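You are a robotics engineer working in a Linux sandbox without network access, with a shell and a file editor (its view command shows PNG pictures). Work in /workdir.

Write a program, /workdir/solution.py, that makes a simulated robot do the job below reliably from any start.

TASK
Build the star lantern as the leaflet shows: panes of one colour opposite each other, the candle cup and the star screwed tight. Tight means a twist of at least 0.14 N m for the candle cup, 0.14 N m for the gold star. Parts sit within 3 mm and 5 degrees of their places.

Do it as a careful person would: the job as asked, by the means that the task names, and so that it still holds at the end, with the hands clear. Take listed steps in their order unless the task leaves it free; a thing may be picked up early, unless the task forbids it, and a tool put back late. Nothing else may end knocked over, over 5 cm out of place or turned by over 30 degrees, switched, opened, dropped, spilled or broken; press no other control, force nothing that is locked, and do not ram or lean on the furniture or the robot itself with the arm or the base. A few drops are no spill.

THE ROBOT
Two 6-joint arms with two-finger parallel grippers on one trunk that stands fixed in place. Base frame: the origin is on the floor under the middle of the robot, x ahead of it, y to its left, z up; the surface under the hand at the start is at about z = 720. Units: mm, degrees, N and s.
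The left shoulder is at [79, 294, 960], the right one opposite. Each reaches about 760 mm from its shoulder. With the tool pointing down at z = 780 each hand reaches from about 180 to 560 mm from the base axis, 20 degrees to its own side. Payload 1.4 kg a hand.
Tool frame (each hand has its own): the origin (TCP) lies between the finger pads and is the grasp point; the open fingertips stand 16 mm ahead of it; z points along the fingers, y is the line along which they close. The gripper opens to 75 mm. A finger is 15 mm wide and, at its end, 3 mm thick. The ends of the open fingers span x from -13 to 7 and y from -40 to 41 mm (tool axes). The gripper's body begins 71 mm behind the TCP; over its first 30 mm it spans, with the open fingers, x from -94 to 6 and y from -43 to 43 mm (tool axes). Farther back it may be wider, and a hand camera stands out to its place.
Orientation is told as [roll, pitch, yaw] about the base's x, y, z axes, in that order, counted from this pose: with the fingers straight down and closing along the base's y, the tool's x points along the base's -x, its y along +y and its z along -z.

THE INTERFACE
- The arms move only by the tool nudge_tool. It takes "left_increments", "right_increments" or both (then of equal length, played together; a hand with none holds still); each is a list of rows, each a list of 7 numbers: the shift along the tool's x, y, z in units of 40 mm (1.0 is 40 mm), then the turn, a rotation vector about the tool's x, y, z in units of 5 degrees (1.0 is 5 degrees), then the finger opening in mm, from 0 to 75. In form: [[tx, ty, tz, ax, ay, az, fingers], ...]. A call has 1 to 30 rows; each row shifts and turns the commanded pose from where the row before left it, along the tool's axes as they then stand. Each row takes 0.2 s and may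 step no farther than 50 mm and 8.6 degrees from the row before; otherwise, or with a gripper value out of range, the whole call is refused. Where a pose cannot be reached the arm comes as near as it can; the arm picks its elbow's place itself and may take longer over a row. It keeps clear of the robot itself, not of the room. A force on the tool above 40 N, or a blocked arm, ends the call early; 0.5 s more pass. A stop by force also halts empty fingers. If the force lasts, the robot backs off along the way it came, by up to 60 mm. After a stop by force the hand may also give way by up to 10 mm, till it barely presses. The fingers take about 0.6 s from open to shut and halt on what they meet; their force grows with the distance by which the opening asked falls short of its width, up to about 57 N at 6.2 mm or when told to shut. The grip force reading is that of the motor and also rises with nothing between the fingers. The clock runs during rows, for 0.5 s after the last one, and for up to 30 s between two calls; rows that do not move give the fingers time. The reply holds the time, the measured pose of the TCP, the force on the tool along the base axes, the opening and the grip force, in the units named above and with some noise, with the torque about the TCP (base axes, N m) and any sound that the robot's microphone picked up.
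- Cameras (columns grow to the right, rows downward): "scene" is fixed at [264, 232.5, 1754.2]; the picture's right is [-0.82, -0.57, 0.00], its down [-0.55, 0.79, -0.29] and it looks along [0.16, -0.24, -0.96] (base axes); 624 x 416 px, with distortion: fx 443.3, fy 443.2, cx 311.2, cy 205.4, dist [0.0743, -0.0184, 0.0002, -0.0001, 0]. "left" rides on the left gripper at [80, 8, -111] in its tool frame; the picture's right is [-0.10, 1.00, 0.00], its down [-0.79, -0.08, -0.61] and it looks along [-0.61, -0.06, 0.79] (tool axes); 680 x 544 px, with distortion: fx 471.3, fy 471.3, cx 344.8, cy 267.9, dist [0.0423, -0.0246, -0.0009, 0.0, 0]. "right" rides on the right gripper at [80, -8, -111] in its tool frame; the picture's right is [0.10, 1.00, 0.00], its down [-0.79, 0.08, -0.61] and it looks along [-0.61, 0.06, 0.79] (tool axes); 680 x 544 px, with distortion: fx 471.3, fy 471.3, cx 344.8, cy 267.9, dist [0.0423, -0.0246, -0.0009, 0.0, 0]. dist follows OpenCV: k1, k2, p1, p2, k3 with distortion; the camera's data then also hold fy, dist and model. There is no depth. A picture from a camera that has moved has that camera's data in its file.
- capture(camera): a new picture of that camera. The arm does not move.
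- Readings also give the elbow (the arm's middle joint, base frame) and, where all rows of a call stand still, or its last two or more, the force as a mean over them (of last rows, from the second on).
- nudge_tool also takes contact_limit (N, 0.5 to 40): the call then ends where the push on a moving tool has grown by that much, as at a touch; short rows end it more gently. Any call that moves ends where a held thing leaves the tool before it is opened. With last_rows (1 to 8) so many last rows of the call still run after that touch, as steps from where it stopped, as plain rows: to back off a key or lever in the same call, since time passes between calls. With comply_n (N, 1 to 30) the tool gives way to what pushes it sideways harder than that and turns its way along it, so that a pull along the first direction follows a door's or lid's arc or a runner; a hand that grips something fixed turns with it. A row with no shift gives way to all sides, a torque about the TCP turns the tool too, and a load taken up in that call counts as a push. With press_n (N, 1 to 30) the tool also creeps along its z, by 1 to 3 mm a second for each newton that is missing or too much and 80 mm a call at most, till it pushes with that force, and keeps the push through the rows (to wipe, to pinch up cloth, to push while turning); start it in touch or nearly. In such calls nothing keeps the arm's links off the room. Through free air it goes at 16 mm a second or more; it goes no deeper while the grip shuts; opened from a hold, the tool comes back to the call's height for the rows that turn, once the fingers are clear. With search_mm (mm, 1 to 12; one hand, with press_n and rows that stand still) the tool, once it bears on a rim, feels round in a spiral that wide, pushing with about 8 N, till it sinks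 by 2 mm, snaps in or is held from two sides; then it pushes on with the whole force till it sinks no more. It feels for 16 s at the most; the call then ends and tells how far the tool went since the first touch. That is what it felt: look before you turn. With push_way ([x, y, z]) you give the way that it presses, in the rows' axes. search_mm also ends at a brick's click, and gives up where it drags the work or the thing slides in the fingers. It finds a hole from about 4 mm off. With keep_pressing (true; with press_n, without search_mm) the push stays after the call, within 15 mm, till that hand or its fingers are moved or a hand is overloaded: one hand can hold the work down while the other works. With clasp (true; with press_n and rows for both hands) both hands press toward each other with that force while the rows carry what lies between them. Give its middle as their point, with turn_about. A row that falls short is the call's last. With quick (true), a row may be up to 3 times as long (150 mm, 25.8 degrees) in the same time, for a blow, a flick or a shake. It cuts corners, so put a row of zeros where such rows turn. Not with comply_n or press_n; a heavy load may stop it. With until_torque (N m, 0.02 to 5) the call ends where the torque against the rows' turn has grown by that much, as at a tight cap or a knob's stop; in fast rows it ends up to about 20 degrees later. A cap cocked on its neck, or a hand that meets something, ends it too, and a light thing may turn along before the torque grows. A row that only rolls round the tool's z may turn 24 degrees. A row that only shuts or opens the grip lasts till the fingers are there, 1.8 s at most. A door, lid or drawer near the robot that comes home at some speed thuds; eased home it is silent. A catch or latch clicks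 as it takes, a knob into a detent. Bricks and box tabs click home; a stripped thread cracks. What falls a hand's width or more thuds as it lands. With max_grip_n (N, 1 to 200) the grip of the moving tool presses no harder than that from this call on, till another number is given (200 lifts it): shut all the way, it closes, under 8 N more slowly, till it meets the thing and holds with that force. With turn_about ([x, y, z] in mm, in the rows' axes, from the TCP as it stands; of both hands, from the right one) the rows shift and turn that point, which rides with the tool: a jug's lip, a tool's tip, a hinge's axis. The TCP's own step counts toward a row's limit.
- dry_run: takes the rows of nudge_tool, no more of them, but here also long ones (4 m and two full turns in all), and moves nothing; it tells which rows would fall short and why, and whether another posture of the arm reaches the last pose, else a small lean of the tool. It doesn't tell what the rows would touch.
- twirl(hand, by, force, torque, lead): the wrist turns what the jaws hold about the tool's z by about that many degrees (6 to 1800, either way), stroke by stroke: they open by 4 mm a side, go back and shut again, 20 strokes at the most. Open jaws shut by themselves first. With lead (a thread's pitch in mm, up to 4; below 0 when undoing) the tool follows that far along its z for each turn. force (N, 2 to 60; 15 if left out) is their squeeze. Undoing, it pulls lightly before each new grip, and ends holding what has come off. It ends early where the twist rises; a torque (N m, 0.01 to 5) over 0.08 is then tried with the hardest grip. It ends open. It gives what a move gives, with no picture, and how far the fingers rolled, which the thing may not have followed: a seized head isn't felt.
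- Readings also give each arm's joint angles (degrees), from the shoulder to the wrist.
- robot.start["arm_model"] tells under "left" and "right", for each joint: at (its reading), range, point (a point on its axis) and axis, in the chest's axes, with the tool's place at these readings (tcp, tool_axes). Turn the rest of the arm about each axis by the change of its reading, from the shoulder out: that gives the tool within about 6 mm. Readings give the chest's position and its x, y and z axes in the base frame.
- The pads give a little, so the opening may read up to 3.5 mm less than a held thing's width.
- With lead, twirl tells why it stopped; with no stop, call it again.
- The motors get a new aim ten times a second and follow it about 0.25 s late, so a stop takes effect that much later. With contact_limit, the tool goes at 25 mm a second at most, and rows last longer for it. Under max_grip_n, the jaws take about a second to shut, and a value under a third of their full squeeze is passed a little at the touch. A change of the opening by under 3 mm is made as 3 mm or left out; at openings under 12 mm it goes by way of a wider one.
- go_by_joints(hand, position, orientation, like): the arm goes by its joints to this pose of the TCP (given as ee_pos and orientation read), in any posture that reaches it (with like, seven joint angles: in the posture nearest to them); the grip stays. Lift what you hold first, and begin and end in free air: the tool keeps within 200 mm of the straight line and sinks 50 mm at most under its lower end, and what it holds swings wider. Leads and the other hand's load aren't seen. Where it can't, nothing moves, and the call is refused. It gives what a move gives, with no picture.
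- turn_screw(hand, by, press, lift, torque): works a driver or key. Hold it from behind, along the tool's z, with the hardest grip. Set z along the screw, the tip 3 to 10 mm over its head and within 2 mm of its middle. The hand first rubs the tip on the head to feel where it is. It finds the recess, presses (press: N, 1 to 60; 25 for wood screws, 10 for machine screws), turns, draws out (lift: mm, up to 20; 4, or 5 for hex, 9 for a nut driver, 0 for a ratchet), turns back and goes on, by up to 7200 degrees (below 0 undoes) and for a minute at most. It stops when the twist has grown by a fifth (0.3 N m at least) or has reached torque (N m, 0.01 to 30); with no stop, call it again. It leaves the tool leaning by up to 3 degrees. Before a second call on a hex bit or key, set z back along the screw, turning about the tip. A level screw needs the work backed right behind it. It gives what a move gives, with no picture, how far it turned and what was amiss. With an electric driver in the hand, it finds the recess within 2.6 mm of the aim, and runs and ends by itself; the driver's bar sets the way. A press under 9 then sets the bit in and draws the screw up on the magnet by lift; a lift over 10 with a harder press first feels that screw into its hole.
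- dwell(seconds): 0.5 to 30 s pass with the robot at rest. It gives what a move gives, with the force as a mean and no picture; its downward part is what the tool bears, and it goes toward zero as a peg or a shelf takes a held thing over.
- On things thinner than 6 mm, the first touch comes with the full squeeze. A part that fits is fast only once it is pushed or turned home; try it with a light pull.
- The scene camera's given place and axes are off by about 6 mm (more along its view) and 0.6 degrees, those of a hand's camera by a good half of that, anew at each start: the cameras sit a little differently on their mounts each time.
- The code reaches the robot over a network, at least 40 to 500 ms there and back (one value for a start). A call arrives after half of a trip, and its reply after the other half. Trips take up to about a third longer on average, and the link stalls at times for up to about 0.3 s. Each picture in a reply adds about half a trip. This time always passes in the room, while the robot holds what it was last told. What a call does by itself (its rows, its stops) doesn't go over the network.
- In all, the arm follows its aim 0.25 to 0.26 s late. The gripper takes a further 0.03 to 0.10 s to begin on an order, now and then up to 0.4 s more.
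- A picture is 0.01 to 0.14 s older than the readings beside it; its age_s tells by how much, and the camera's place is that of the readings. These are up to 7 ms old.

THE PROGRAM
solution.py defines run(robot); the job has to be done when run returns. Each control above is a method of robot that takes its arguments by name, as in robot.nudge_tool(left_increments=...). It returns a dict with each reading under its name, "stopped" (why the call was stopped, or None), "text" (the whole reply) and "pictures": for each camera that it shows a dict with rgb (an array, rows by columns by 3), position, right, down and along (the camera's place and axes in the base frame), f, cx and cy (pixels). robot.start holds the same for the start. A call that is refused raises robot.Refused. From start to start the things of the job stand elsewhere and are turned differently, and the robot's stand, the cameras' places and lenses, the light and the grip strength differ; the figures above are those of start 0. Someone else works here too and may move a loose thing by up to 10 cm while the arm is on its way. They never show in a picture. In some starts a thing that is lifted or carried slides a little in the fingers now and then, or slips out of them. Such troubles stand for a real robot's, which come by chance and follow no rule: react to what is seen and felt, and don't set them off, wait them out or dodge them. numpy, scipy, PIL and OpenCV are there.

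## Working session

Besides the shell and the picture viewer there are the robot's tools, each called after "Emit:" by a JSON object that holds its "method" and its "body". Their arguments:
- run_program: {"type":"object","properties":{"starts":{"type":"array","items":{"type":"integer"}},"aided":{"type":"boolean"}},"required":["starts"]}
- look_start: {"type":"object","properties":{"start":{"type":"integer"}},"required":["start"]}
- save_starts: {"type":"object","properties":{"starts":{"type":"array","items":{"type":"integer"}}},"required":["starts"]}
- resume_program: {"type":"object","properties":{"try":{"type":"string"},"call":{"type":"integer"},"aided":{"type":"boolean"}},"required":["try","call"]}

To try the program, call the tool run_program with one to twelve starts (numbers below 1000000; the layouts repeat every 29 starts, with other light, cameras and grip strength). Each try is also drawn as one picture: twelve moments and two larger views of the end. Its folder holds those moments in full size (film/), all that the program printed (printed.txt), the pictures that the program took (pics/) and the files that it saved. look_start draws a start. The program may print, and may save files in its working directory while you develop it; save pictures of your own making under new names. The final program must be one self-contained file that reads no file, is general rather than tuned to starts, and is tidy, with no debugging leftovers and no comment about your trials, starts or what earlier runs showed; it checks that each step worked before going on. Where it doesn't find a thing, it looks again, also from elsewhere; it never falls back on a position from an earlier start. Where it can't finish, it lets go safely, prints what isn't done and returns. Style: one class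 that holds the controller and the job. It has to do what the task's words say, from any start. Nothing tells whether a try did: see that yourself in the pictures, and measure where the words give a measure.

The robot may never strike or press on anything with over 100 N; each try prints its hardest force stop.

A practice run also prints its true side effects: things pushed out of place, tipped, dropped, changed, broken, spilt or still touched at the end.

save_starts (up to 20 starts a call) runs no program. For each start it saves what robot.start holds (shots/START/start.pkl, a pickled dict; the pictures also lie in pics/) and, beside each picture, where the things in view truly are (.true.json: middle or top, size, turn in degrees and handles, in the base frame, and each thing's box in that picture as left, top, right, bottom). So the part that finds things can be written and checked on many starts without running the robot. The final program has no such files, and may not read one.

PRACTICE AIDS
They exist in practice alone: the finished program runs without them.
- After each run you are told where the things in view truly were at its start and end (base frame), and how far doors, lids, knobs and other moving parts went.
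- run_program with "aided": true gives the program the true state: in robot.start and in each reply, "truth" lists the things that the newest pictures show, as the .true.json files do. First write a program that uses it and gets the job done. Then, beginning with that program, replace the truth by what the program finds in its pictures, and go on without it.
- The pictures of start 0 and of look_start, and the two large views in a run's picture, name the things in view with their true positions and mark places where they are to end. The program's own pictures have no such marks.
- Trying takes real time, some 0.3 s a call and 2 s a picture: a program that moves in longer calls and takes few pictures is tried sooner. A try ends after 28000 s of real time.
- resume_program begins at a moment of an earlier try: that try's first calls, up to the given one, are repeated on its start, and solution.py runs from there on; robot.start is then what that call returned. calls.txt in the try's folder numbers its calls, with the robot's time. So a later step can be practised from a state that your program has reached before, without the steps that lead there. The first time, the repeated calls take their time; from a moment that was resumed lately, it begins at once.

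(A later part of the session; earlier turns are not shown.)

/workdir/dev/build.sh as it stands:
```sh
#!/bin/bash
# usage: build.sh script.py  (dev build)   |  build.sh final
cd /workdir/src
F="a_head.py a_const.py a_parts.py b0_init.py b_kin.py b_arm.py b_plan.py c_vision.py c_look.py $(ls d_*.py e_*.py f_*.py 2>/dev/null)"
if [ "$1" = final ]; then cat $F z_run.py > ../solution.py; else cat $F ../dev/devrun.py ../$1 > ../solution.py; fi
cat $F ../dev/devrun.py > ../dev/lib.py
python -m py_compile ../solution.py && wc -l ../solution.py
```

```bash
cd /workdir && dev/build.sh final && wc -l solution.py && python3 -m py_compile solution.py && diff <(cat tmp/final_C.py) solution.py | head -100; grep -n "open(\|truth\|pickle" solution.py | head
```

```text
2249 ../solution.py
2249 solution.py
1909c1909
<         """Opens the fingers round a pane that leans in the mouths of its grooves, and sweeps it upright with a fingertip.
---
>         """Opens the fingers round a pane that leans in the mouths of its grooves, and eases it upright with a fingertip.
1911,1912c1911,1912
<         The leaning pane tilts both its loose posts, and slides down when they swing back. For them to do so together,
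<         the tip bears on the pane's middle and goes the last part in one. The hand turns as far as its reach asks for.
---
>         The tip bears on the pane's middle. While the pane leans far, the tip strokes it upward, as its foot would else shove
>         the loose posts over. The hand turns as far as the arm's reach asks for.
1916,1921c1916,1925
<         inward = unit(pane.pose[:3, 2] * (1, 1, 0))
<         stages, side = ((14, 0.1), (26, 0.2), (38, 0.3), (50, 0.4), (50, 1)), np.sign(tool[:3, 1] @ inward)
<         tip, ways = placed(tool, (3, 1.5 * side, 14)), list(itertools.product(range(-45, 46, 3), (-20, -10, 0, 10, 20)))
<         travel = pane.pose[:3, 3] - 3 * inward + 78 * Z - tip
<         sweeps = np.array([[pose(tip + share * (travel + shift * pane.pose[:3, 0]), rotation(share * yaw * Z) @ tool[:3, :3])
<                             @ pose((-3, -side * opening / 2, -14)) for opening, share in stages] for yaw, shift in ways])
---
>         inward, lean = unit(pane.pose[:3, 2] * (1, 1, 0)), np.arccos(pane.pose[2, 2])
>         side, openings = np.sign(tool[:3, 1] @ inward), (14, 26, 38, 50, 50)
>         along, _, radius = placed(inverse(pane.pose) @ tool, (3, 0, 14))
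>         angles = np.r_[np.linspace(lean, min(lean / 2, 0.21), 5)[1:], -0.02]
>         shares, radii = (lean - angles) / (lean + 0.02), np.r_[radius + (2.5, 4, 4, 2), 86]
>         tips = pane.pose[:3, 3] + np.outer(1.5 + radii * np.sin(angles), inward) + np.outer(radii * np.cos(angles), Z)
>         ways = list(itertools.product(range(-45, 46, 3), (-20, -10, 0, 10, 20)))
>         sweeps = np.array([[pose(tip + (along + share * (shift - along)) * pane.pose[:3, 0],
>                                  rotation(share * yaw * Z) @ tool[:3, :3]) @ pose((-3, -side * opening / 2, -14))
>                             for tip, opening, share in zip(tips, openings, shares)] for yaw, shift in ways])
1924,1925c1928,1930
<         for (arm.opening, share), goal in zip(stages, sweeps[(merits.min(1) - np.abs(ways) @ (0.004, 0.015)).argmax()]):
<             self.slide(arm, goal, 0.3 if share < 1 else 2)
---
>         merits = 0.8 * merits.min(1) + 0.2 * merits.mean(1) - np.abs(ways) @ (0.004, 0.015)
>         for arm.opening, goal in zip(openings, sweeps[merits.argmax()]):
>             self.slide(arm, goal, 0.5)
```

Emit:
{"method": "run_program", "body": {"starts": [212,213,214,215,216,217,218,219,220,221,222,223]}}

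```text
start 212: the program ran to its end; ended at 2660 s after 1214 calls; force stops 0; side effects: none; picture: runs/054_start212/film.png
truly, at the start (base frame, mm): short candle middle [480.0, -104.0, 765.0], turned 78.0 degrees; grooved post middle [380.0, 210.0, 807.0], turned -90.0 degrees; grooved post middle [380.0, 270.0, 807.0], turned -90.0 degrees; grooved post middle [380.0, 330.0, 807.0], turned -90.0 degrees; grooved post middle [380.0, 390.0, 807.0], turned -90.0 degrees; red pane middle [390.0, -217.0, 793.0], turned 0.0 degrees; green pane middle [390.0, -269.0, 793.0], turned 0.0 degrees; red pane middle [390.0, -321.0, 793.0], turned 0.0 degrees; green pane middle [390.0, -373.0, 793.0], turned 0.0 degrees; top frame middle [553.0, 329.0, 738.0], turned 103.0 degrees; tin roof middle [533.0, -259.0, 768.0], turned -169.0 degrees; candle cup middle [390.0, -8.0, 744.0], turned -122.0 degrees; gold star middle [412.0, -107.0, 737.0], turned 85.0 degrees; lantern base middle [510.0, 10.0, 742.0], turned -90.0 degrees; lantern board middle [465.0, 10.0, 734.0], turned -90.0 degrees; yellow t-shirt middle [635.0, -532.0, 758.0], its own corners (two of the hem, then the upper outer ends) [[637.0, -605.0, 721.0], [627.0, -544.0, 721.0], [721.0, -477.0, 721.0], [555.0, -586.0, 721.0]], the middle of its top edge [637.0, -452.0, 732.0], 18% lying open
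truly, at the end (base frame, mm): grooved post middle [461.0, 61.0, 811.0], turned 88.0 degrees; grooved post middle [459.0, -39.0, 811.0], turned 179.0 degrees; grooved post middle [561.0, 59.0, 811.0], turned -1.0 degrees; grooved post middle [559.0, -41.0, 811.0], turned -92.0 degrees; red pane middle [460.0, 11.0, 811.0], turned 88.0 degrees; green pane middle [512.0, 60.0, 811.0], turned -2.0 degrees; top frame middle [510.0, 10.0, 884.0], turned 88.0 degrees; tin roof middle [510.0, 10.0, 922.0], turned 177.0 degrees; gold star middle [510.0, 10.0, 981.0], turned 117.0 degrees
The lantern is built.

start 213: the program ran to its end; ended at 3105 s after 1416 calls; force stops 0; side effects: none; picture: runs/054_start213/film.png
truly, at the start (base frame, mm): short candle middle [478.0, -187.0, 765.0], turned -147.0 degrees; grooved post middle [530.0, 110.0, 807.0], turned -90.0 degrees; grooved post middle [530.0, 170.0, 807.0], turned -90.0 degrees; grooved post middle [530.0, 230.0, 807.0], turned -90.0 degrees; grooved post middle [530.0, 290.0, 807.0], turned -90.0 degrees; red pane middle [540.0, -317.0, 793.0], turned 0.0 degrees; green pane middle [540.0, -369.0, 793.0], turned 0.0 degrees; red pane middle [540.0, -421.0, 793.0], turned 0.0 degrees; green pane middle [540.0, -473.0, 793.0], turned 0.0 degrees; top frame middle [743.0, 214.0, 738.0], turned -180.0 degrees; tin roof middle [703.0, -415.0, 768.0], turned 28.0 degrees; candle cup middle [516.0, -136.0, 744.0], turned 131.0 degrees; gold star middle [552.0, -196.0, 737.0], turned -171.0 degrees
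truly, at the end (base frame, mm): grooved post middle [610.0, -139.0, 811.0], turned 178.0 degrees; grooved post middle [711.0, -41.0, 811.0], turned -1.0 degrees; grooved post middle [611.0, -39.0, 811.0], turned 89.0 degrees; red pane middle [610.0, -89.0, 811.0], turned 89.0 degrees; green pane middle [662.0, -40.0, 811.0], turned -2.0 degrees; top frame middle [660.0, -90.0, 884.0], turned 179.0 degrees; tin roof middle [660.0, -90.0, 922.0], turned -2.0 degrees; gold star middle [660.0, -90.0, 981.0], turned 118.0 degrees
The lantern is built.

start 214: the program ran to its end; ended at 2742 s after 1261 calls; force stops 0; side effects: none; picture: runs/054_start214/film.png
truly, at the start (base frame, mm): short candle middle [409.0, -188.0, 765.0], turned -41.0 degrees; grooved post middle [480.0, 110.0, 807.0], turned -90.0 degrees; grooved post middle [480.0, 170.0, 807.0], turned -90.0 degrees; grooved post middle [480.0, 230.0, 807.0], turned -90.0 degrees; grooved post middle [480.0, 290.0, 807.0], turned -90.0 degrees; red pane middle [490.0, -317.0, 793.0], turned 0.0 degrees; green pane middle [490.0, -369.0, 793.0], turned 0.0 degrees; red pane middle [490.0, -421.0, 793.0], turned 0.0 degrees; green pane middle [490.0, -473.0, 793.0], turned 0.0 degrees; top frame middle [646.0, 130.0, 738.0], turned 61.0 degrees; tin roof middle [706.0, -425.0, 768.0], turned 176.0 degrees; candle cup middle [517.0, 15.0, 744.0], turned 95.0 degrees; gold star middle [532.0, -202.0, 737.0], turned -69.0 degrees
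truly, at the end (base frame, mm): grooved post middle [559.0, -140.0, 811.0], turned 180.0 degrees; grooved post middle [660.0, -41.0, 811.0], turned 89.0 degrees; grooved post middle [560.0, -40.0, 811.0], turned 179.0 degrees; red pane middle [559.0, -90.0, 811.0], turned 89.0 degrees; green pane middle [611.0, -41.0, 811.0], turned -1.0 degrees; top frame middle [610.0, -91.0, 884.0], turned 90.0 degrees; tin roof middle [610.0, -91.0, 923.0], turned 178.0 degrees; gold star middle [610.0, -91.0, 981.0], turned 89.0 degrees
The lantern is built.

start 215: the program ran to its end; ended at 3220 s after 1457 calls; force stops 0; side effects: none; picture: runs/054_start215/film.png
truly, at the start (base frame, mm): short candle middle [485.0, -139.0, 765.0], turned 82.0 degrees; grooved post middle [480.0, 160.0, 807.0], turned -90.0 degrees; grooved post middle [480.0, 220.0, 807.0], turned -90.0 degrees; grooved post middle [480.0, 280.0, 807.0], turned -90.0 degrees; grooved post middle [480.0, 340.0, 807.0], turned -90.0 degrees; red pane middle [490.0, -267.0, 793.0], turned 0.0 degrees; green pane middle [490.0, -319.0, 793.0], turned 0.0 degrees; red pane middle [490.0, -371.0, 793.0], turned 0.0 degrees; green pane middle [490.0, -423.0, 793.0], turned 0.0 degrees; top frame middle [655.0, 191.0, 738.0], turned -113.0 degrees; tin roof middle [640.0, -362.0, 768.0], turned 169.0 degrees; candle cup middle [479.0, 14.0, 744.0], turned -47.0 degrees; gold star middle [388.0, -163.0, 732.0], turned 164.0 degrees
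truly, at the end (base frame, mm): grooved post middle [561.0, 11.0, 811.0], turned 89.0 degrees; grooved post middle [661.0, 9.0, 811.0], turned -1.0 degrees; grooved post middle [559.0, -89.0, 811.0], turned 179.0 degrees; red pane middle [560.0, -39.0, 811.0], turned 89.0 degrees; green pane middle [610.0, 10.0, 811.0], turned -1.0 degrees; top frame middle [610.0, -40.0, 884.0], turned -91.0 degrees; tin roof middle [610.0, -40.0, 923.0], turned 178.0 degrees; gold star middle [610.0, -40.0, 981.0], turned 58.0 degrees
Setback: the post is not as it was left
Setback: the roof has slipped out of the hand
The lantern is built.

start 216: the program ran to its end; ended at 2510 s after 1152 calls; force stops 0; side effects: none; picture: runs/054_start216/film.png
truly, at the start (base frame, mm): short candle middle [407.0, -161.0, 765.0], turned -167.0 degrees; grooved post middle [480.0, 160.0, 807.0], turned -90.0 degrees; grooved post middle [480.0, 220.0, 807.0], turned -90.0 degrees; grooved post middle [480.0, 280.0, 807.0], turned -90.0 degrees; grooved post middle [480.0, 340.0, 807.0], turned -90.0 degrees; red pane middle [490.0, -267.0, 793.0], turned 0.0 degrees; green pane middle [490.0, -319.0, 793.0], turned 0.0 degrees; red pane middle [490.0, -371.0, 793.0], turned 0.0 degrees; green pane middle [490.0, -423.0, 793.0], turned 0.0 degrees; top frame middle [641.0, 222.0, 738.0], turned 7.0 degrees; tin roof middle [656.0, -315.0, 768.0], turned -54.0 degrees; candle cup middle [495.0, -13.0, 744.0], turned 12.0 degrees; gold star middle [401.0, -101.0, 733.0], turned 117.0 degrees
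truly, at the end (base frame, mm): short candle middle [610.0, -41.0, 797.0], turned -141.0 degrees; grooved post middle [665.0, -91.0, 812.0], turned -91.0 degrees; grooved post middle [665.0, 9.0, 812.0], turned -1.0 degrees; grooved post middle [556.0, 11.0, 812.0], turned 89.0 degrees; grooved post middle [554.0, -89.0, 812.0], turned 179.0 degrees; red pane middle [665.0, -41.0, 810.0], turned 90.0 degrees; green pane middle [612.0, -90.0, 822.0], turned 0.0 degrees; red pane middle [555.0, -39.0, 810.0], turned 89.0 degrees; green pane middle [610.0, 10.0, 811.0], turned -1.0 degrees; top frame middle [637.0, 261.0, 738.0], turned 45.0 degrees; tin roof middle [656.0, -315.0, 768.0], turned -54.0 degrees; candle cup middle [610.0, -40.0, 762.0], turned 41.0 degrees; gold star middle [401.0, -101.0, 733.0], turned 117.0 degrees
Setback: a goal of the left arm is out of reach
Setback: a goal of the left arm is out of reach
Setback: the post is not as it was left
Setback: the pane has missed its grooves
Setback: the post is not as it was left
Setback: the frame is not seen in the hand
Setback: the frame has slipped out of the hand
Setback: the post is not as it was left
Setback: the post is not as it was left
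Setback: the post is not as it was left
Setback: the post is not as it was left
Setback: the post is not as it was left
Setback: the post is not as it was left
Setback: the post is not as it was left
Setback: the post is not as it was left
Not done: the top frame, the roof, the gold star, screwing the star tight, the last look.

start 217: the program ran to its end; ended at 2758 s after 1319 calls; force stops 0; side effects: none; picture: runs/054_start217/film.png
truly, at the start (base frame, mm): short candle middle [333.0, -178.0, 756.0], turned 40.0 degrees; grooved post middle [430.0, 210.0, 807.0], turned -90.0 degrees; grooved post middle [430.0, 270.0, 807.0], turned -90.0 degrees; grooved post middle [430.0, 330.0, 807.0], turned -90.0 degrees; grooved post middle [430.0, 390.0, 807.0], turned -90.0 degrees; red pane middle [440.0, -217.0, 793.0], turned 0.0 degrees; green pane middle [440.0, -269.0, 793.0], turned 0.0 degrees; red pane middle [440.0, -321.0, 793.0], turned 0.0 degrees; green pane middle [440.0, -373.0, 793.0], turned 0.0 degrees; top frame middle [640.0, 253.0, 738.0], turned -1.0 degrees; tin roof middle [601.0, -315.0, 768.0], turned 31.0 degrees; candle cup middle [522.0, 142.0, 744.0], turned -107.0 degrees; gold star middle [511.0, -130.0, 737.0], turned -16.0 degrees; lantern board middle [515.0, 10.0, 734.0], turned -90.0 degrees; lantern base middle [560.0, 10.0, 742.0], turned -90.0 degrees
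truly, at the end (base frame, mm): grooved post middle [511.0, 61.0, 811.0], turned 89.0 degrees; grooved post middle [509.0, -39.0, 811.0], turned 178.0 degrees; grooved post middle [611.0, 59.0, 811.0], turned -2.0 degrees; red pane middle [510.0, 11.0, 811.0], turned 89.0 degrees; green pane middle [562.0, 60.0, 811.0], turned -1.0 degrees; top frame middle [560.0, 10.0, 884.0], turned -2.0 degrees; tin roof middle [560.0, 10.0, 922.0], turned -3.0 degrees; gold star middle [560.0, 10.0, 981.0], turned 177.0 degrees
The lantern is built.

start 218: the program ran to its end; ended at 3120 s after 1507 calls; force stops 0; side effects: none; picture: runs/054_start218/film.png
truly, at the start (base frame, mm): short candle middle [458.0, -132.0, 765.0], turned 2.0 degrees; grooved post middle [480.0, 160.0, 807.0], turned -90.0 degrees; grooved post middle [480.0, 220.0, 807.0], turned -90.0 degrees; grooved post middle [480.0, 280.0, 807.0], turned -90.0 degrees; grooved post middle [480.0, 340.0, 807.0], turned -90.0 degrees; red pane middle [490.0, -267.0, 793.0], turned 0.0 degrees; green pane middle [490.0, -319.0, 793.0], turned 0.0 degrees; red pane middle [490.0, -371.0, 793.0], turned 0.0 degrees; green pane middle [490.0, -423.0, 793.0], turned 0.0 degrees; top frame middle [653.0, 253.0, 738.0], turned -170.0 degrees; tin roof middle [650.0, -340.0, 768.0], turned -74.0 degrees; candle cup middle [529.0, 144.0, 744.0], turned 131.0 degrees; gold star middle [515.0, -159.0, 737.0], turned 94.0 degrees
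truly, at the end (base frame, mm): grooved post middle [661.0, 9.0, 811.0], turned -1.0 degrees; grooved post middle [561.0, 11.0, 811.0], turned 89.0 degrees; grooved post middle [559.0, -89.0, 811.0], turned 178.0 degrees; red pane middle [560.0, -39.0, 811.0], turned 88.0 degrees; green pane middle [611.0, 10.0, 811.0], turned -2.0 degrees; top frame middle [610.0, -40.0, 884.0], turned 178.0 degrees; tin roof middle [610.0, -40.0, 922.0], turned -93.0 degrees; gold star middle [610.0, -40.0, 981.0], turned 88.0 degrees
Setback: the pane has missed its grooves
Setback: the pane has missed its grooves
The lantern is built.

start 219: the program ran to its end; ended at 2835 s after 1272 calls; force stops 0; side effects: none; picture: runs/054_start219/film.png
truly, at the start (base frame, mm): short candle middle [420.0, -148.0, 765.0], turned 27.0 degrees; grooved post middle [480.0, 160.0, 807.0], turned -90.0 degrees; grooved post middle [480.0, 220.0, 807.0], turned -90.0 degrees; grooved post middle [480.0, 280.0, 807.0], turned -90.0 degrees; grooved post middle [480.0, 340.0, 807.0], turned -90.0 degrees; red pane middle [490.0, -267.0, 793.0], turned 0.0 degrees; green pane middle [490.0, -319.0, 793.0], turned 0.0 degrees; red pane middle [490.0, -371.0, 793.0], turned 0.0 degrees; green pane middle [490.0, -423.0, 793.0], turned 0.0 degrees; top frame middle [645.0, 175.0, 738.0], turned 87.0 degrees; tin roof middle [640.0, -349.0, 768.0], turned -98.0 degrees; candle cup middle [467.0, -45.0, 744.0], turned -109.0 degrees; gold star middle [577.0, -150.0, 737.0], turned -4.0 degrees; lantern board middle [565.0, -40.0, 734.0], turned -90.0 degrees; lantern base middle [610.0, -40.0, 742.0], turned -90.0 degrees
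truly, at the end (base frame, mm): grooved post middle [561.0, 11.0, 811.0], turned 179.0 degrees; grooved post middle [559.0, -89.0, 811.0], turned 178.0 degrees; grooved post middle [661.0, 9.0, 811.0], turned 88.0 degrees; red pane middle [560.0, -39.0, 811.0], turned 88.0 degrees; green pane middle [611.0, 10.0, 811.0], turned -2.0 degrees; top frame middle [610.0, -40.0, 884.0], turned 88.0 degrees; tin roof middle [610.0, -40.0, 922.0], turned -93.0 degrees; gold star middle [610.0, -40.0, 981.0], turned 147.0 degrees
Setback: there is no place to grip the star anew
Setback: there is no place to grip the star anew
Setback: there is no place to grip the star anew
Setback: there is no place to grip the star anew
Setback: there is no place to grip the star anew
Setback: there is no place to grip the star anew
The lantern is built.

start 220: the program ran to its end; ended at 3063 s after 1430 calls; force stops 0; side effects: none; picture: runs/054_start220/film.png
truly, at the start (base frame, mm): short candle middle [554.0, -186.0, 765.0], turned 56.0 degrees; grooved post middle [480.0, 110.0, 807.0], turned -90.0 degrees; grooved post middle [480.0, 170.0, 807.0], turned -90.0 degrees; grooved post middle [480.0, 230.0, 807.0], turned -90.0 degrees; grooved post middle [480.0, 290.0, 807.0], turned -90.0 degrees; red pane middle [490.0, -317.0, 793.0], turned 0.0 degrees; green pane middle [490.0, -369.0, 793.0], turned 0.0 degrees; red pane middle [490.0, -421.0, 793.0], turned 0.0 degrees; green pane middle [490.0, -473.0, 793.0], turned 0.0 degrees; top frame middle [646.0, 184.0, 738.0], turned 85.0 degrees; tin roof middle [650.0, -340.0, 768.0], turned -90.0 degrees; candle cup middle [510.0, -118.0, 744.0], turned -1.0 degrees; gold star middle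 [374.0, -230.0, 728.0], turned -22.0 degrees; lantern board middle [565.0, -90.0, 734.0], turned -90.0 degrees; lantern base middle [610.0, -90.0, 742.0], turned -90.0 degrees
truly, at the end (base frame, mm): grooved post middle [561.0, -39.0, 811.0], turned 179.0 degrees; grooved post middle [661.0, -41.0, 811.0], turned 89.0 degrees; grooved post middle [559.0, -139.0, 811.0], turned 179.0 degrees; red pane middle [560.0, -89.0, 811.0], turned 88.0 degrees; green pane middle [612.0, -40.0, 811.0], turned -2.0 degrees; top frame middle [610.0, -91.0, 884.0], turned -1.0 degrees; tin roof middle [610.0, -91.0, 922.0], turned -93.0 degrees; gold star middle [610.0, -91.0, 981.0], turned 88.0 degrees
Setback: the post has slipped out of the hand
Setback: the pane has missed its grooves
The lantern is built.

start 221: the program ran to its end; ended at 1578 s after 778 calls; force stops 0; side effects: none; picture: runs/054_start221/film.png
truly, at the start (base frame, mm): short candle middle [402.0, -143.0, 765.0], turned -21.0 degrees; grooved post middle [480.0, 110.0, 807.0], turned -90.0 degrees; grooved post middle [480.0, 170.0, 807.0], turned -90.0 degrees; grooved post middle [480.0, 230.0, 807.0], turned -90.0 degrees; grooved post middle [480.0, 290.0, 807.0], turned -90.0 degrees; red pane middle [490.0, -317.0, 793.0], turned 0.0 degrees; green pane middle [490.0, -369.0, 793.0], turned 0.0 degrees; red pane middle [490.0, -421.0, 793.0], turned 0.0 degrees; green pane middle [490.0, -473.0, 793.0], turned 0.0 degrees; top frame middle [670.0, 179.0, 738.0], turned 92.0 degrees; tin roof middle [652.0, -384.0, 768.0], turned -173.0 degrees; candle cup middle [529.0, 41.0, 744.0], turned 41.0 degrees; gold star middle [571.0, -203.0, 737.0], turned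 -88.0 degrees
truly, at the end (base frame, mm): short candle middle [609.0, -90.0, 797.0], turned -19.0 degrees; grooved post middle [560.0, -40.0, 811.0], turned 179.0 degrees; grooved post middle [660.0, -148.0, 812.0], turned -91.0 degrees; grooved post middle [664.0, -34.0, 812.0], turned -1.0 degrees; grooved post middle [559.0, -139.0, 811.0], turned 178.0 degrees; red pane middle [665.0, -83.0, 814.0], turned 91.0 degrees; green pane middle [490.0, -370.0, 793.0], turned 0.0 degrees; red pane middle [490.0, -422.0, 793.0], turned 0.0 degrees; green pane middle [490.0, -474.0, 793.0], turned 0.0 degrees; top frame middle [670.0, 179.0, 738.0], turned 92.0 degrees; tin roof middle [652.0, -384.0, 768.0], turned -173.0 degrees; candle cup middle [610.0, -90.0, 762.0], turned 45.0 degrees; gold star middle [483.0, -46.0, 737.0], turned -18.0 degrees
Setback: the pane is not on its seat
Setback: the pane is not on its seat
Setback: no grip reaches the pane
Setback: no grip reaches the pane
Setback: no grip reaches the pane
Setback: no grip reaches the pane
Setback: no grip reaches the pane
Setback: no grip reaches the pane
Setback: no grip reaches the pane
Setback: no grip reaches the pane
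Setback: no grip reaches the pane
Not done: the far red pane, the near red pane, the left green pane, the right green pane, the top frame, the roof, the gold star, screwing the star tight, the last look.

start 222: the program ran to its end; ended at 2969 s after 1417 calls; force stops 0; side effects: none; picture: runs/054_start222/film.png
truly, at the start (base frame, mm): short candle middle [545.0, -131.0, 765.0], turned 83.0 degrees; grooved post middle [480.0, 160.0, 807.0], turned -90.0 degrees; grooved post middle [480.0, 220.0, 807.0], turned -90.0 degrees; grooved post middle [480.0, 280.0, 807.0], turned -90.0 degrees; grooved post middle [480.0, 340.0, 807.0], turned -90.0 degrees; red pane middle [490.0, -267.0, 793.0], turned 0.0 degrees; green pane middle [490.0, -319.0, 793.0], turned 0.0 degrees; red pane middle [490.0, -371.0, 793.0], turned 0.0 degrees; green pane middle [490.0, -423.0, 793.0], turned 0.0 degrees; top frame middle [661.0, 245.0, 738.0], turned 116.0 degrees; tin roof middle [639.0, -386.0, 768.0], turned 70.0 degrees; candle cup middle [568.0, 121.0, 744.0], turned -118.0 degrees; gold star middle [464.0, -112.0, 737.0], turned 173.0 degrees
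truly, at the end (base frame, mm): grooved post middle [561.0, 11.0, 811.0], turned 89.0 degrees; grooved post middle [560.0, -89.0, 811.0], turned 178.0 degrees; grooved post middle [661.0, 9.0, 811.0], turned -1.0 degrees; red pane middle [560.0, -39.0, 811.0], turned 89.0 degrees; green pane middle [611.0, 10.0, 811.0], turned -1.0 degrees; top frame middle [610.0, -41.0, 884.0], turned 179.0 degrees; tin roof middle [610.0, -41.0, 922.0], turned 88.0 degrees; gold star middle [610.0, -41.0, 981.0], turned 148.0 degrees
The lantern is built.

start 223: the program ran to its end; ended at 2773 s after 1343 calls; force stops 0; side effects: none; picture: runs/054_start223/film.png
truly, at the start (base frame, mm): short candle middle [513.0, -218.0, 765.0], turned 59.0 degrees; grooved post middle [480.0, 110.0, 807.0], turned -90.0 degrees; grooved post middle [480.0, 170.0, 807.0], turned -90.0 degrees; grooved post middle [480.0, 230.0, 807.0], turned -90.0 degrees; grooved post middle [480.0, 290.0, 807.0], turned -90.0 degrees; red pane middle [490.0, -317.0, 793.0], turned 0.0 degrees; green pane middle [490.0, -369.0, 793.0], turned 0.0 degrees; red pane middle [490.0, -421.0, 793.0], turned 0.0 degrees; green pane middle [490.0, -473.0, 793.0], turned 0.0 degrees; top frame middle [639.0, 213.0, 738.0], turned -150.0 degrees; tin roof middle [698.0, -418.0, 768.0], turned -141.0 degrees; candle cup middle [495.0, -24.0, 744.0], turned -177.0 degrees; gold star middle [468.0, -162.0, 737.0], turned -164.0 degrees
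truly, at the end (base frame, mm): short candle middle [609.0, -90.0, 797.0], turned 65.0 degrees; grooved post middle [561.0, -39.0, 811.0], turned 89.0 degrees; grooved post middle [658.0, -147.0, 812.0], turned -91.0 degrees; grooved post middle [665.0, -34.0, 812.0], turned -1.0 degrees; grooved post middle [559.0, -139.0, 811.0], turned 177.0 degrees; red pane middle [727.0, -87.0, 762.0], turned 97.0 degrees; green pane middle [490.0, -370.0, 793.0], turned 0.0 degrees; red pane middle [663.0, -105.0, 901.0], turned 75.0 degrees; green pane middle [490.0, -474.0, 793.0], turned 0.0 degrees; top frame middle [639.0, 213.0, 738.0], turned -150.0 degrees; tin roof middle [698.0, -418.0, 768.0], turned -141.0 degrees; candle cup middle [610.0, -90.0, 762.0], turned -147.0 degrees; gold star middle [467.0, -162.0, 737.0], turned -164.0 degrees
Setback: the pane is not on its seat
Setback: the pane is not on its seat
Setback: the pane is not on its seat
Setback: the pane is not on its seat
Setback: the pane is not to be found
Setback: the pane is not on its seat
Setback: the pane is not to be found
Setback: the pane is not on its seat
Setback: the pane is not to be found
Setback: the pane is not on its seat
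Setback: the pane is not to be found
Setback: the pane is not on its seat
Setback: the pane is not to be found
Setback: the pane is not on its seat
Setback: the pane is not to be found
Setback: the pane is not on its seat
Setback: the pane is not to be found
Setback: the pane is not on its seat
Setback: the pane is not to be found
Not done: the far red pane, the near red pane, the left green pane, the right green pane, the top frame, the roof, the gold star, screwing the star tight, the last look.
```

```bash
cd /workdir && cp solution.py tmp/final_D.py && sed -n '/def tip_up/,/^    def [a-z_]*(/p' src/f_fit.py | head -60; ls runs/054_start221 runs/054_start221/pics | head -30; wc -l src/*.py
```

```text
    def tip_up(self, arm):
        """Opens the fingers round a pane that leans in the mouths of its grooves, and eases it upright with a fingertip.

        The tip bears on the pane's middle. While the pane leans far, the tip strokes it upward, as its foot would else shove
        the loose posts over. The hand turns as far as the arm's reach asks for.
        """
        pane, tool, arm.held = arm.held, self.tool(arm), None
        self.relax(arm)
        inward, lean = unit(pane.pose[:3, 2] * (1, 1, 0)), np.arccos(pane.pose[2, 2])
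        side, openings = np.sign(tool[:3, 1] @ inward), (14, 26, 38, 50, 50)
        along, _, radius = placed(inverse(pane.pose) @ tool, (3, 0, 14))
        angles = np.r_[np.linspace(lean, min(lean / 2, 0.21), 5)[1:], -0.02]
        shares, radii = (lean - angles) / (lean + 0.02), np.r_[radius + (2.5, 4, 4, 2), 86]
        tips = pane.pose[:3, 3] + np.outer(1.5 + radii * np.sin(angles), inward) + np.outer(radii * np.cos(angles), Z)
        ways = list(itertools.product(range(-45, 46, 3), (-20, -10, 0, 10, 20)))
        sweeps = np.array([[pose(tip + (along + share * (shift - along)) * pane.pose[:3, 0],
                                 rotation(share * yaw * Z) @ tool[:3, :3]) @ pose((-3, -side * opening / 2, -14))
                            for tip, opening, share in zip(tips, openings, shares)] for yaw, shift in ways])
        postures = self.reach(arm, sweeps)
        merits = np.nan_to_num(self.poise(postures)).clip(0, 0.65) + self.leeway(postures).clip(-1, 8) / 20
        merits = 0.8 * merits.min(1) + 0.2 * merits.mean(1) - np.abs(ways) @ (0.004, 0.015)
        for arm.opening, goal in zip(openings, sweeps[merits.argmax()]):
            self.slide(arm, goal, 0.5)
        self.play(arm, [arm.aimed] * 3)
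        self.slide(arm, lifted(self.tool(arm), 20))

    def check_slid(self, arm, pane, mouth):
runs/054_start221:
calls.txt
film
film.png
pics
printed.txt
solution.py

runs/054_start221/pics:
000_left.json
000_left.png
000_right.json
000_right.png
000_scene.json
000_scene.png
003_scene.json
003_scene.png
009_scene.json
009_scene.png
015_left.json
015_left.png
019_left.json
019_left.png
024_left.json
024_left.png
032_right.json
032_right.png
036_right.json
036_right.png
040_right.json
    62 src/a_const.py
   139 src/a_head.py
   130 src/a_parts.py
    33 src/b0_init.py
   182 src/b_arm.py
    45 src/b_kin.py
   150 src/b_plan.py
   294 src/c_look.py
   219 src/c_vision.py
    86 src/d_survey.py
   170 src/e_choose.py
   175 src/e_grip.py
   315 src/f_fit.py
    83 src/f_screw.py
   162 src/f_steps.py
     4 src/z_run.py
  2249 total
```

```bash
cd /workdir && cat src/f_fit.py
```

```text
    # ---------------------------------------------------------------- fitting a part

    def seat_now(self, seat, supports):
        """A seat of the base's frame, shifted and turned by as much as the parts that bear it stand off their own.

        With None for its supports, the seat is a fixed one in the robot's frame.
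        """
        seat = seat if supports is None else self.base.pose @ seat
        if not supports:
            return seat
        due = [square(5, seat[2, 3], *(self.base.pose @ body.seat)[:2, 3]) for body in supports]
        real = np.concatenate([placed(body.pose @ inverse(self.base.pose @ body.seat), top) for body, top in zip(supports, due)])
        due = np.concatenate(due)
        old, new = (points - points.mean(0) for points in (due, real))
        turn = np.degrees(np.arctan2(np.cross(old, new)[:, 2].sum(), (old * new).sum()))
        return pose(real.mean(0)) @ spun(turn) @ pose(-due.mean(0)) @ seat

    def loosen(self, supports):
        """Allows for the play of the base in its brackets, and of some parts on their seats."""
        supports = supports or []
        self.base.guess = moved(self.board.pose, np.clip(difference(self.base.pose, self.board.pose), -1.2, 1.2))
        self.base.spread = spread((0.6, 0.6, 0.03), (0.03, 0.03, 0.5))
        for body in supports:
            body.guess = self.base.pose @ body.seat
            body.spread = spread(0.3, (0.5, 0.5, 1)) if body.kind == 'post' else spread((0.8, 0.8, 0.3), (0.2, 0.2, 0.8))
        return [self.base, *supports]

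    def observe(self, arm, supports, before, shaken=0):
        """Measures the held part, and what it is to be fitted to, with both hands' cameras. Gives the other hand's view.

        An earlier measurement is taken in, if there is one. A pane's own camera sees too little of it,
        but it is known to lie flat between the fingers.
        """
        part, views = arm.held, [self.look(self.other(arm))]
        if part.kind != 'pane':
            views.append(self.look(arm))
        part.guess, part.spread = part.pose, self.held_spread(arm)
        if before:
            part.guess = self.forward(arm, arm.joints) @ before.grasp
            part.spread = 3 * (before.doubt + shaken) + spread(0.25, 0.1)
        elif part.kind == 'pane':
            normal, up = np.sign(arm.grasp[1, 1]) * Y, unit(arm.grasp[:3, 2] * (1, 0, 1))
            part.guess = self.tool(arm) @ pose(arm.grasp[:3, 3] * (1, 0, 1), np.c_[np.cross(normal, up), normal, up])
            part.spread = part.spread + spread(1.5, 0.15)
        expected = part.pose
        self.measure(views, part, self.loosen(supports))
        if part.score < 0.5:
            part.guess, part.spread = expected, 16 * self.held_spread(arm)
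            self.measure(views, part, self.loosen(supports))
        if part.score < 0.45 or part.marks < 25:
            part.pose = expected
            raise Setback(f'the {part.kind} is not seen in the hand')
        for body in self.loosen(supports):
            body.missed = body.score < 0.25 and body.marks > 60
            if body.missed:
                raise Setback(f'the {body.kind} is not as it was left')
        arm.grasp = inverse(self.tool(arm)) @ part.pose
        if part.kind == 'post' and part.pose[:3, 0] @ expected[:3, 0] < 0.7:
            raise Setback('the grooves of the post face another way')
        return views[0]

    def over_mouth(self, arm, mouth, gap):
        """The tool pose from which the shoulder alone swings the held part into a mouth, and the weights of a miss there.

        From high up, a pane's swing has to lead between the posts' tenons first.
        """
        goal = self.reach(arm, mouth @ inverse(arm.grasp))
        if np.isnan(goal).any():
            raise Setback(f'the seat of the {arm.held.kind} is out of reach with this grip')
        swing = self.jacobian(arm, goal, mouth[:3, 3])[:, 1]
        above, along_swing = self.tool(arm, goal + gap / swing[2] * np.eye(6)[1]), np.eye(6)
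        along_swing[:2, 2] = -swing[:2] / swing[2]
        if arm.held.kind == 'pane' and mouth[2, 3] > self.base.pose[2, 3] + 100:
            above = moved(above, (11 if gap > 14 else -1) * (along_swing[:3, 2] @ mouth[:3, 0]) * mouth[:3, 0])
        return above, self.tolerance(arm.held) @ along_swing

    def line_up(self, arm, mouth, supports, before, gap, enough=1.4):
        """Measures the held part and corrects it in turn, till it is ready to swing in. Gives the last measurement."""
        part = arm.held
        for attempt in range(7):
            view = self.observe(arm, supports, before)
            above, weights = self.over_mouth(arm, self.seat_now(mouth, supports), gap)
            miss = np.linalg.norm(weights @ difference(above @ arm.grasp, part.pose)) - 0.3 * attempt
            if miss < enough or attempt == 6:
                return Record(grasp=inverse(self.forward(arm, arm.joints)) @ part.pose, doubt=part.doubt, view=view,
                              ready=miss < enough)
            self.aim(arm, above, (above @ arm.grasp)[:3, 3], weights, 8)

    def bring(self, arm, mouth, supports):
        """Carries the held part over where it meets the lantern and lines it up, as seen from one side or two.

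        A pane is watched face on and then edge on.
        """
        part, way, before = arm.held, HANDLING[arm.held.kind], None
        place, pane = self.seat_now(mouth, supports), part.kind == 'pane'
        self.travel(arm, self.reach(arm, lifted(place, way.hover) @ inverse(arm.grasp)))
        view = self.look(arm)
        part.guess, part.spread = part.pose, self.held_spread(arm)
        part.doubt = part.spread
        if not pane:
            self.measure([view], part, self.loosen(supports))
            part.pose = part.guess
        for enough, heading in ((3, np.cross(Z, place[:3, 0])), (1.4, place[:3, 0])):
            if before is None or pane or self.vagueness(part) > 0.5:
                part.spread = 3 * part.doubt
                watched = self.watch(self.other(arm), part.pose[:3, 3] + 10 * Z, [part],
                                     avoid=[before.view] if before else [], heading=heading if pane else None)
                if not (watched or before or supports is None):
                    raise Setback(f'there is no place to watch the {part.kind} from')
            before = self.line_up(arm, mouth, supports, before, way.gap, enough)
        if pane and before.ready:
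            self.swing(arm, self.height_over(part, mouth, supports) - 7)
        return before

    def height_over(self, part, seat, supports):
        return part.pose[2, 3] - self.seat_now(seat, supports)[2, 3]

    def wiggles(self, arm, size):
        """Turns of single joints, to and fro, that shift the held part's foot sideways by about some millimetres."""
        part, band, turns = arm.held, self.band(arm, arm.joints), []
        effects = self.jacobian(arm, arm.joints, part.pose[:3, 3]) * np.array([1, 1, 1, 0.3, 0.3, 1.5])[:, None]
        across = unit(np.cross(Z, part.pose[:3, 0]))
        for direction in [across] if part.kind == 'pane' else [across, part.pose[:3, 0]]:
            gains = np.abs(direction @ effects[:3])
            joint = (gains / (np.linalg.norm(effects, axis=0) + 0.3) * (1, 0, 0, 1, 1, 1)).argmax()
            turn = (band[joint] + min(size / gains[joint], 2.5)) * np.eye(6)[joint]
            turns += [share * turn for share in (0.6, 0.8, 1, 1, -0.5, -0.7, -0.85, -1, -1, 0.6, 0)]
        return turns

    def swing(self, arm, depth, more=(), level=None):
        """Lowers or lifts the held part with the shoulder alone. Till below some level, it goes on by more (depth, wiggle)."""
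        part, shoulder = arm.held, np.eye(6)[1]
        rate = -self.jacobian(arm, arm.joints, part.pose[:3, 3])[2, 1]
        start, band = self.resting(arm, arm.joints), np.sign(depth) * self.band(arm, arm.joints)[1]
        turn = 0.8 * band
        for beyond, size in ((0, 0), *more):
            turns = np.linspace(turn, band + (depth + beyond) / rate, 3 if size else 2 + int(abs(depth) / 3))
            aims = [start + turn * shoulder for turn in turns]
            self.play(arm, aims + [aims[-1] + wiggle for wiggle in (self.wiggles(arm, size) if size else (0, 0))])
            self.check_hold(arm)
            turn = turns[-1]
            if more and part.pose[2, 3] < level:
                return

    def press(self, arm, force, point, steps=4):
        """Leans the joints' aims so that a point on the tool bears on what it touches with a force."""
        lean, band = self.lean(arm, arm.joints, force, point), self.band(arm, arm.joints)
        goal = self.resting(arm, arm.joints) + lean + np.clip(lean, -band, band)
        return self.play(arm, np.linspace(arm.aimed, goal, steps + 1)[1:])

    def swing_in(self, arm, mouth, supports, before):
        """Swings the lined up part down. Tells whether its foot has gone into its hole or grooves, or over its pegs.

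        A part that goes in deep tells by the readings; with a leaning pane or a thread it takes a look. A pane is not
        wiggled, as the loose posts would only follow it.
        """
        part, level, lean = arm.held, self.seat_now(mouth, supports)[2, 3], np.arccos(min(mouth[2, 2], 1))
        depth, shallow, felt, seen = part.pose[2, 3] - level, lean > 0.05 or part.kind in THREADED, 0, 2.2
        if part.kind == 'pane' and supports:
            dip = min((4.1 - 2.9 * np.cos(lean)) / np.tan(lean + 0.01) - 1.45 * np.sin(lean), 4)
            felt, seen = 0.8 * dip, 0.75 * dip - 0.85
            self.swing(arm, depth + 7.5)
        else:
            self.swing(arm, depth + (6 if shallow else 8), ((3, 2.5), (7, 4.5)), level - (4.5 if shallow else 6))
        if level - part.pose[2, 3] > 6 and not shallow:
            return True
        if level - part.pose[2, 3] < felt:
            return False
        try:
            self.observe(arm, supports, before, spread(0.8, 0.4))
        except Setback:
            return False
        off = (part.pose - self.seat_now(mouth, supports))[:3, 3]
        return off[2] < -seen and abs(off @ mouth[:3, 0]) < 3 and abs(off @ mouth[:3, 1]) < 3.5

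    def in_grooves(self, arm, posts):
        """Whether the held pane reaches into the grooves of both its posts. It pushes aside a post whose groove it has missed."""
        pane, watcher, laps = arm.held, self.other(arm), []
        across, leaning = unit(np.cross(Z, pane.pose[:3, 0])), pane.pose[2, 2] < 0.995
        doubt = spread(0.3, 0.4 + 1.6 * np.abs(across))
        for post in posts:
            post.spread = doubt
        if not self.watch(watcher, placed(self.base.pose, 135 * Z) + (pane.pose - self.base.pose)[:3, 3] * (1, 1, 0), posts,
                          heading=across):
            return True
        view = self.observe(arm, posts, None) if leaning else self.look(watcher, posts)
        for post in posts:
            upright = post.pose = post.guess = self.base.pose @ post.seat
            post.spread = doubt
            self.measure([view], post)
            laps.append(54 - abs(placed(inverse(pane.pose) @ (post.pose if post.score > 0.45 else upright), 142 * Z)[0]))
            post.pose = upright
        return min(laps) > 1 if leaning else sum(laps) > 4

    def enter(self, arm, mouth, supports):
        """Gets the held part's foot in. Where it is held up, it is lifted and tried again a little to one side."""
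        part, way = arm.held, HANDLING[arm.held.kind]
        for sides in ((0, 0.5, -0.6), (0, -0.6, 0.8), (0, 1.3, -1.3)):
            before = self.bring(arm, mouth, supports)
            for number, side in enumerate(sides * int(before.ready)):
                if number or part.kind == 'pane':
                    gap = np.clip(self.height_over(part, mouth, supports), 4, 11 if part.kind == 'pane' else 8)
                    before = self.line_up(arm, mouth @ pose(side * Y), supports, before, gap)
                if before.ready and self.swing_in(arm, mouth, supports, before):
                    return
                self.swing(arm, self.height_over(part, mouth, supports) - 8)
                before.doubt = before.doubt + spread(0.4, 0.2)
            self.swing(arm, self.height_over(part, mouth, supports) - way.hover)
        raise Setback(f'the {part.kind} does not go in')

    def lower(self, arm, berth):
        """Lowers the held part from its mouth to where it is let go, setting it right at times. Tells whether it got there."""
        part, goal = arm.held, berth @ inverse(arm.grasp)
        height, weights = part.pose[2, 3] - berth[2, 3], np.diag([1, 0.8, 0.15, 1, 1, 0.8]) @ self.in_axes(berth)
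        for rise in [*np.arange(height - 18, 12, -28), 0]:
            self.slide(arm, lifted(goal, rise))
            arrived = part.pose[2, 3] - berth[2, 3] < rise + 9
            if rise == 0 or not arrived:
                return arrived
            self.aim(arm, lifted(goal, rise), part.pose[:3, 3], weights, 3)

    def tip_up(self, arm):
        """Opens the fingers round a pane that leans in the mouths of its grooves, and eases it upright with a fingertip.

        The tip bears on the pane's middle. While the pane leans far, the tip strokes it upward, as its foot would else shove
        the loose posts over. The hand turns as far as the arm's reach asks for.
        """
        pane, tool, arm.held = arm.held, self.tool(arm), None
        self.relax(arm)
        inward, lean = unit(pane.pose[:3, 2] * (1, 1, 0)), np.arccos(pane.pose[2, 2])
        side, openings = np.sign(tool[:3, 1] @ inward), (14, 26, 38, 50, 50)
        along, _, radius = placed(inverse(pane.pose) @ tool, (3, 0, 14))
        angles = np.r_[np.linspace(lean, min(lean / 2, 0.21), 5)[1:], -0.02]
        shares, radii = (lean - angles) / (lean + 0.02), np.r_[radius + (2.5, 4, 4, 2), 86]
        tips = pane.pose[:3, 3] + np.outer(1.5 + radii * np.sin(angles), inward) + np.outer(radii * np.cos(angles), Z)
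        ways = list(itertools.product(range(-45, 46, 3), (-20, -10, 0, 10, 20)))
        sweeps = np.array([[pose(tip + (along + share * (shift - along)) * pane.pose[:3, 0],
                                 rotation(share * yaw * Z) @ tool[:3, :3]) @ pose((-3, -side * opening / 2, -14))
                            for tip, opening, share in zip(tips, openings, shares)] for yaw, shift in ways])
        postures = self.reach(arm, sweeps)
        merits = np.nan_to_num(self.poise(postures)).clip(0, 0.65) + self.leeway(postures).clip(-1, 8) / 20
        merits = 0.8 * merits.min(1) + 0.2 * merits.mean(1) - np.abs(ways) @ (0.004, 0.015)
        for arm.opening, goal in zip(openings, sweeps[merits.argmax()]):
            self.slide(arm, goal, 0.5)
        self.play(arm, [arm.aimed] * 3)
        self.slide(arm, lifted(self.tool(arm), 20))

    def check_slid(self, arm, pane, mouth):
        """Raises a setback if a pane still stands in the mouths of its grooves, where its foot looks like its top on the seat."""
        view, pane.guess = self.look(self.other(arm), [pane]), mouth
        pane.spread = spread(1.5, 1 + 20 * np.abs(mouth[:3, 0]))
        self.match(view, [pane], pane, [mouth @ spun(lean, X) for lean in range(-40, 41, 3)], 8, self.known([pane]))
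        if pane.score > 0.45 and self.stands_out(view, pane, self.tint(view, pane.colour), True) > 0.45:
            pane.firm = False
            raise Setback('the pane is stuck between the posts')

    def claim(self, arm, places):
        """Keeps the other arm out of the room that this one needs to take its part to some places and let go."""
        tools = places @ inverse(arm.grasp)
        soon = self.reach(arm, np.r_[tools, tools @ pose(-STAND_OFF * Z)])
        arm.soon = soon[self.leeway(soon) > 0]

    def fit_in(self, arm, seat, plan, supports):
        """Puts the held part on its seat and lets go."""
        part = arm.held
        self.claim(arm, self.base.pose @ seat @ np.array([plan.mouth, plan.berth]))
        self.enter(arm, seat @ plan.mouth, supports)
        berth, leaning = self.seat_now(seat @ plan.berth, supports), plan.berth[2, 2] < 0.999
        arrived = leaning or self.lower(arm, berth)
        if part.kind == 'pane' and not (arrived and self.in_grooves(arm, supports)):
            for rise in np.linspace(part.pose[2, 3] - berth[2, 3], (plan.mouth - plan.berth)[2, 3] + 25, 5)[1:]:
                self.slide(arm, lifted(berth @ inverse(arm.grasp), rise))
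            raise Setback('the pane has missed its grooves')
        if leaning:
            self.tip_up(arm)
            self.check_slid(arm, part, berth)
        else:
            if plan.berth[2, 3] == 0:
                self.press(arm, -4 * Z, part.pose[:3, 3])
            self.let_go(arm)
        arm.soon = []
        self.check_seat(arm, part, seat @ plan.turn, supports)

    def sits(self, part, seat, supports, views):
        """Whether some views show a part in its place, within the play of its seat, and what bears it unshaken."""
        part.pose = part.guess = lifted(self.seat_now(seat, supports), part.gap)
        part.spread = spread((1, 1, 2), (0.7, 0.7, 60 if part.kind == 'star' else 3))
        self.measure(views, part, self.loosen(supports))
        off = np.abs(difference(part.pose, part.guess))
        return (part.score > 0.45 and part.marks > 20 and off[:3].max() < 2.5 and off[3:5 + (part.kind == 'post')].max() < 4
                and all(body.score > 0.42 for body in supports if body.marks > 50))

    def check_again(self, arm, part, supports):
        """Lets a part that was seated prove it anew."""
        seat, part.seat, part.carrier, part.missed = part.seat, None, None, False
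        self.base.riders = [rider for rider in self.base.riders if rider is not part]
        self.check_seat(arm, part, seat, supports)

    def check_seat(self, arm, part, seat, supports):
        """Looks whether a part that has been let go sits in its place. If so, it belongs to the lantern from now on."""
        part.shape, part.pose = SHAPES.get('seated ' + part.kind, part.shape), self.seat_now(seat, supports)
        views, used = [self.look(each, [part]) for each in self.arms], []
        for watcher in [arm, self.other(arm)] * 2 + [None]:
            if self.sits(part, seat, supports, views):
                part.seat, part.carrier, part.firm, part.left_on = seat, self.base, True, None
                self.base.riders.append(part)
                return
            if watcher:
                part.pose, part.spread = part.guess, spread(2, 2)
                self.watch(watcher, placed(part.pose, 1.5 * part.shape.middle * Z), [part], (215, 270, 330), used, 1.5)
                views = [self.look(watcher, [part])]
                used += views
        part.shape, part.firm, part.left_on = SHAPES[part.kind], False, seat
        raise Setback(f'the {part.kind} is not on its seat')
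```

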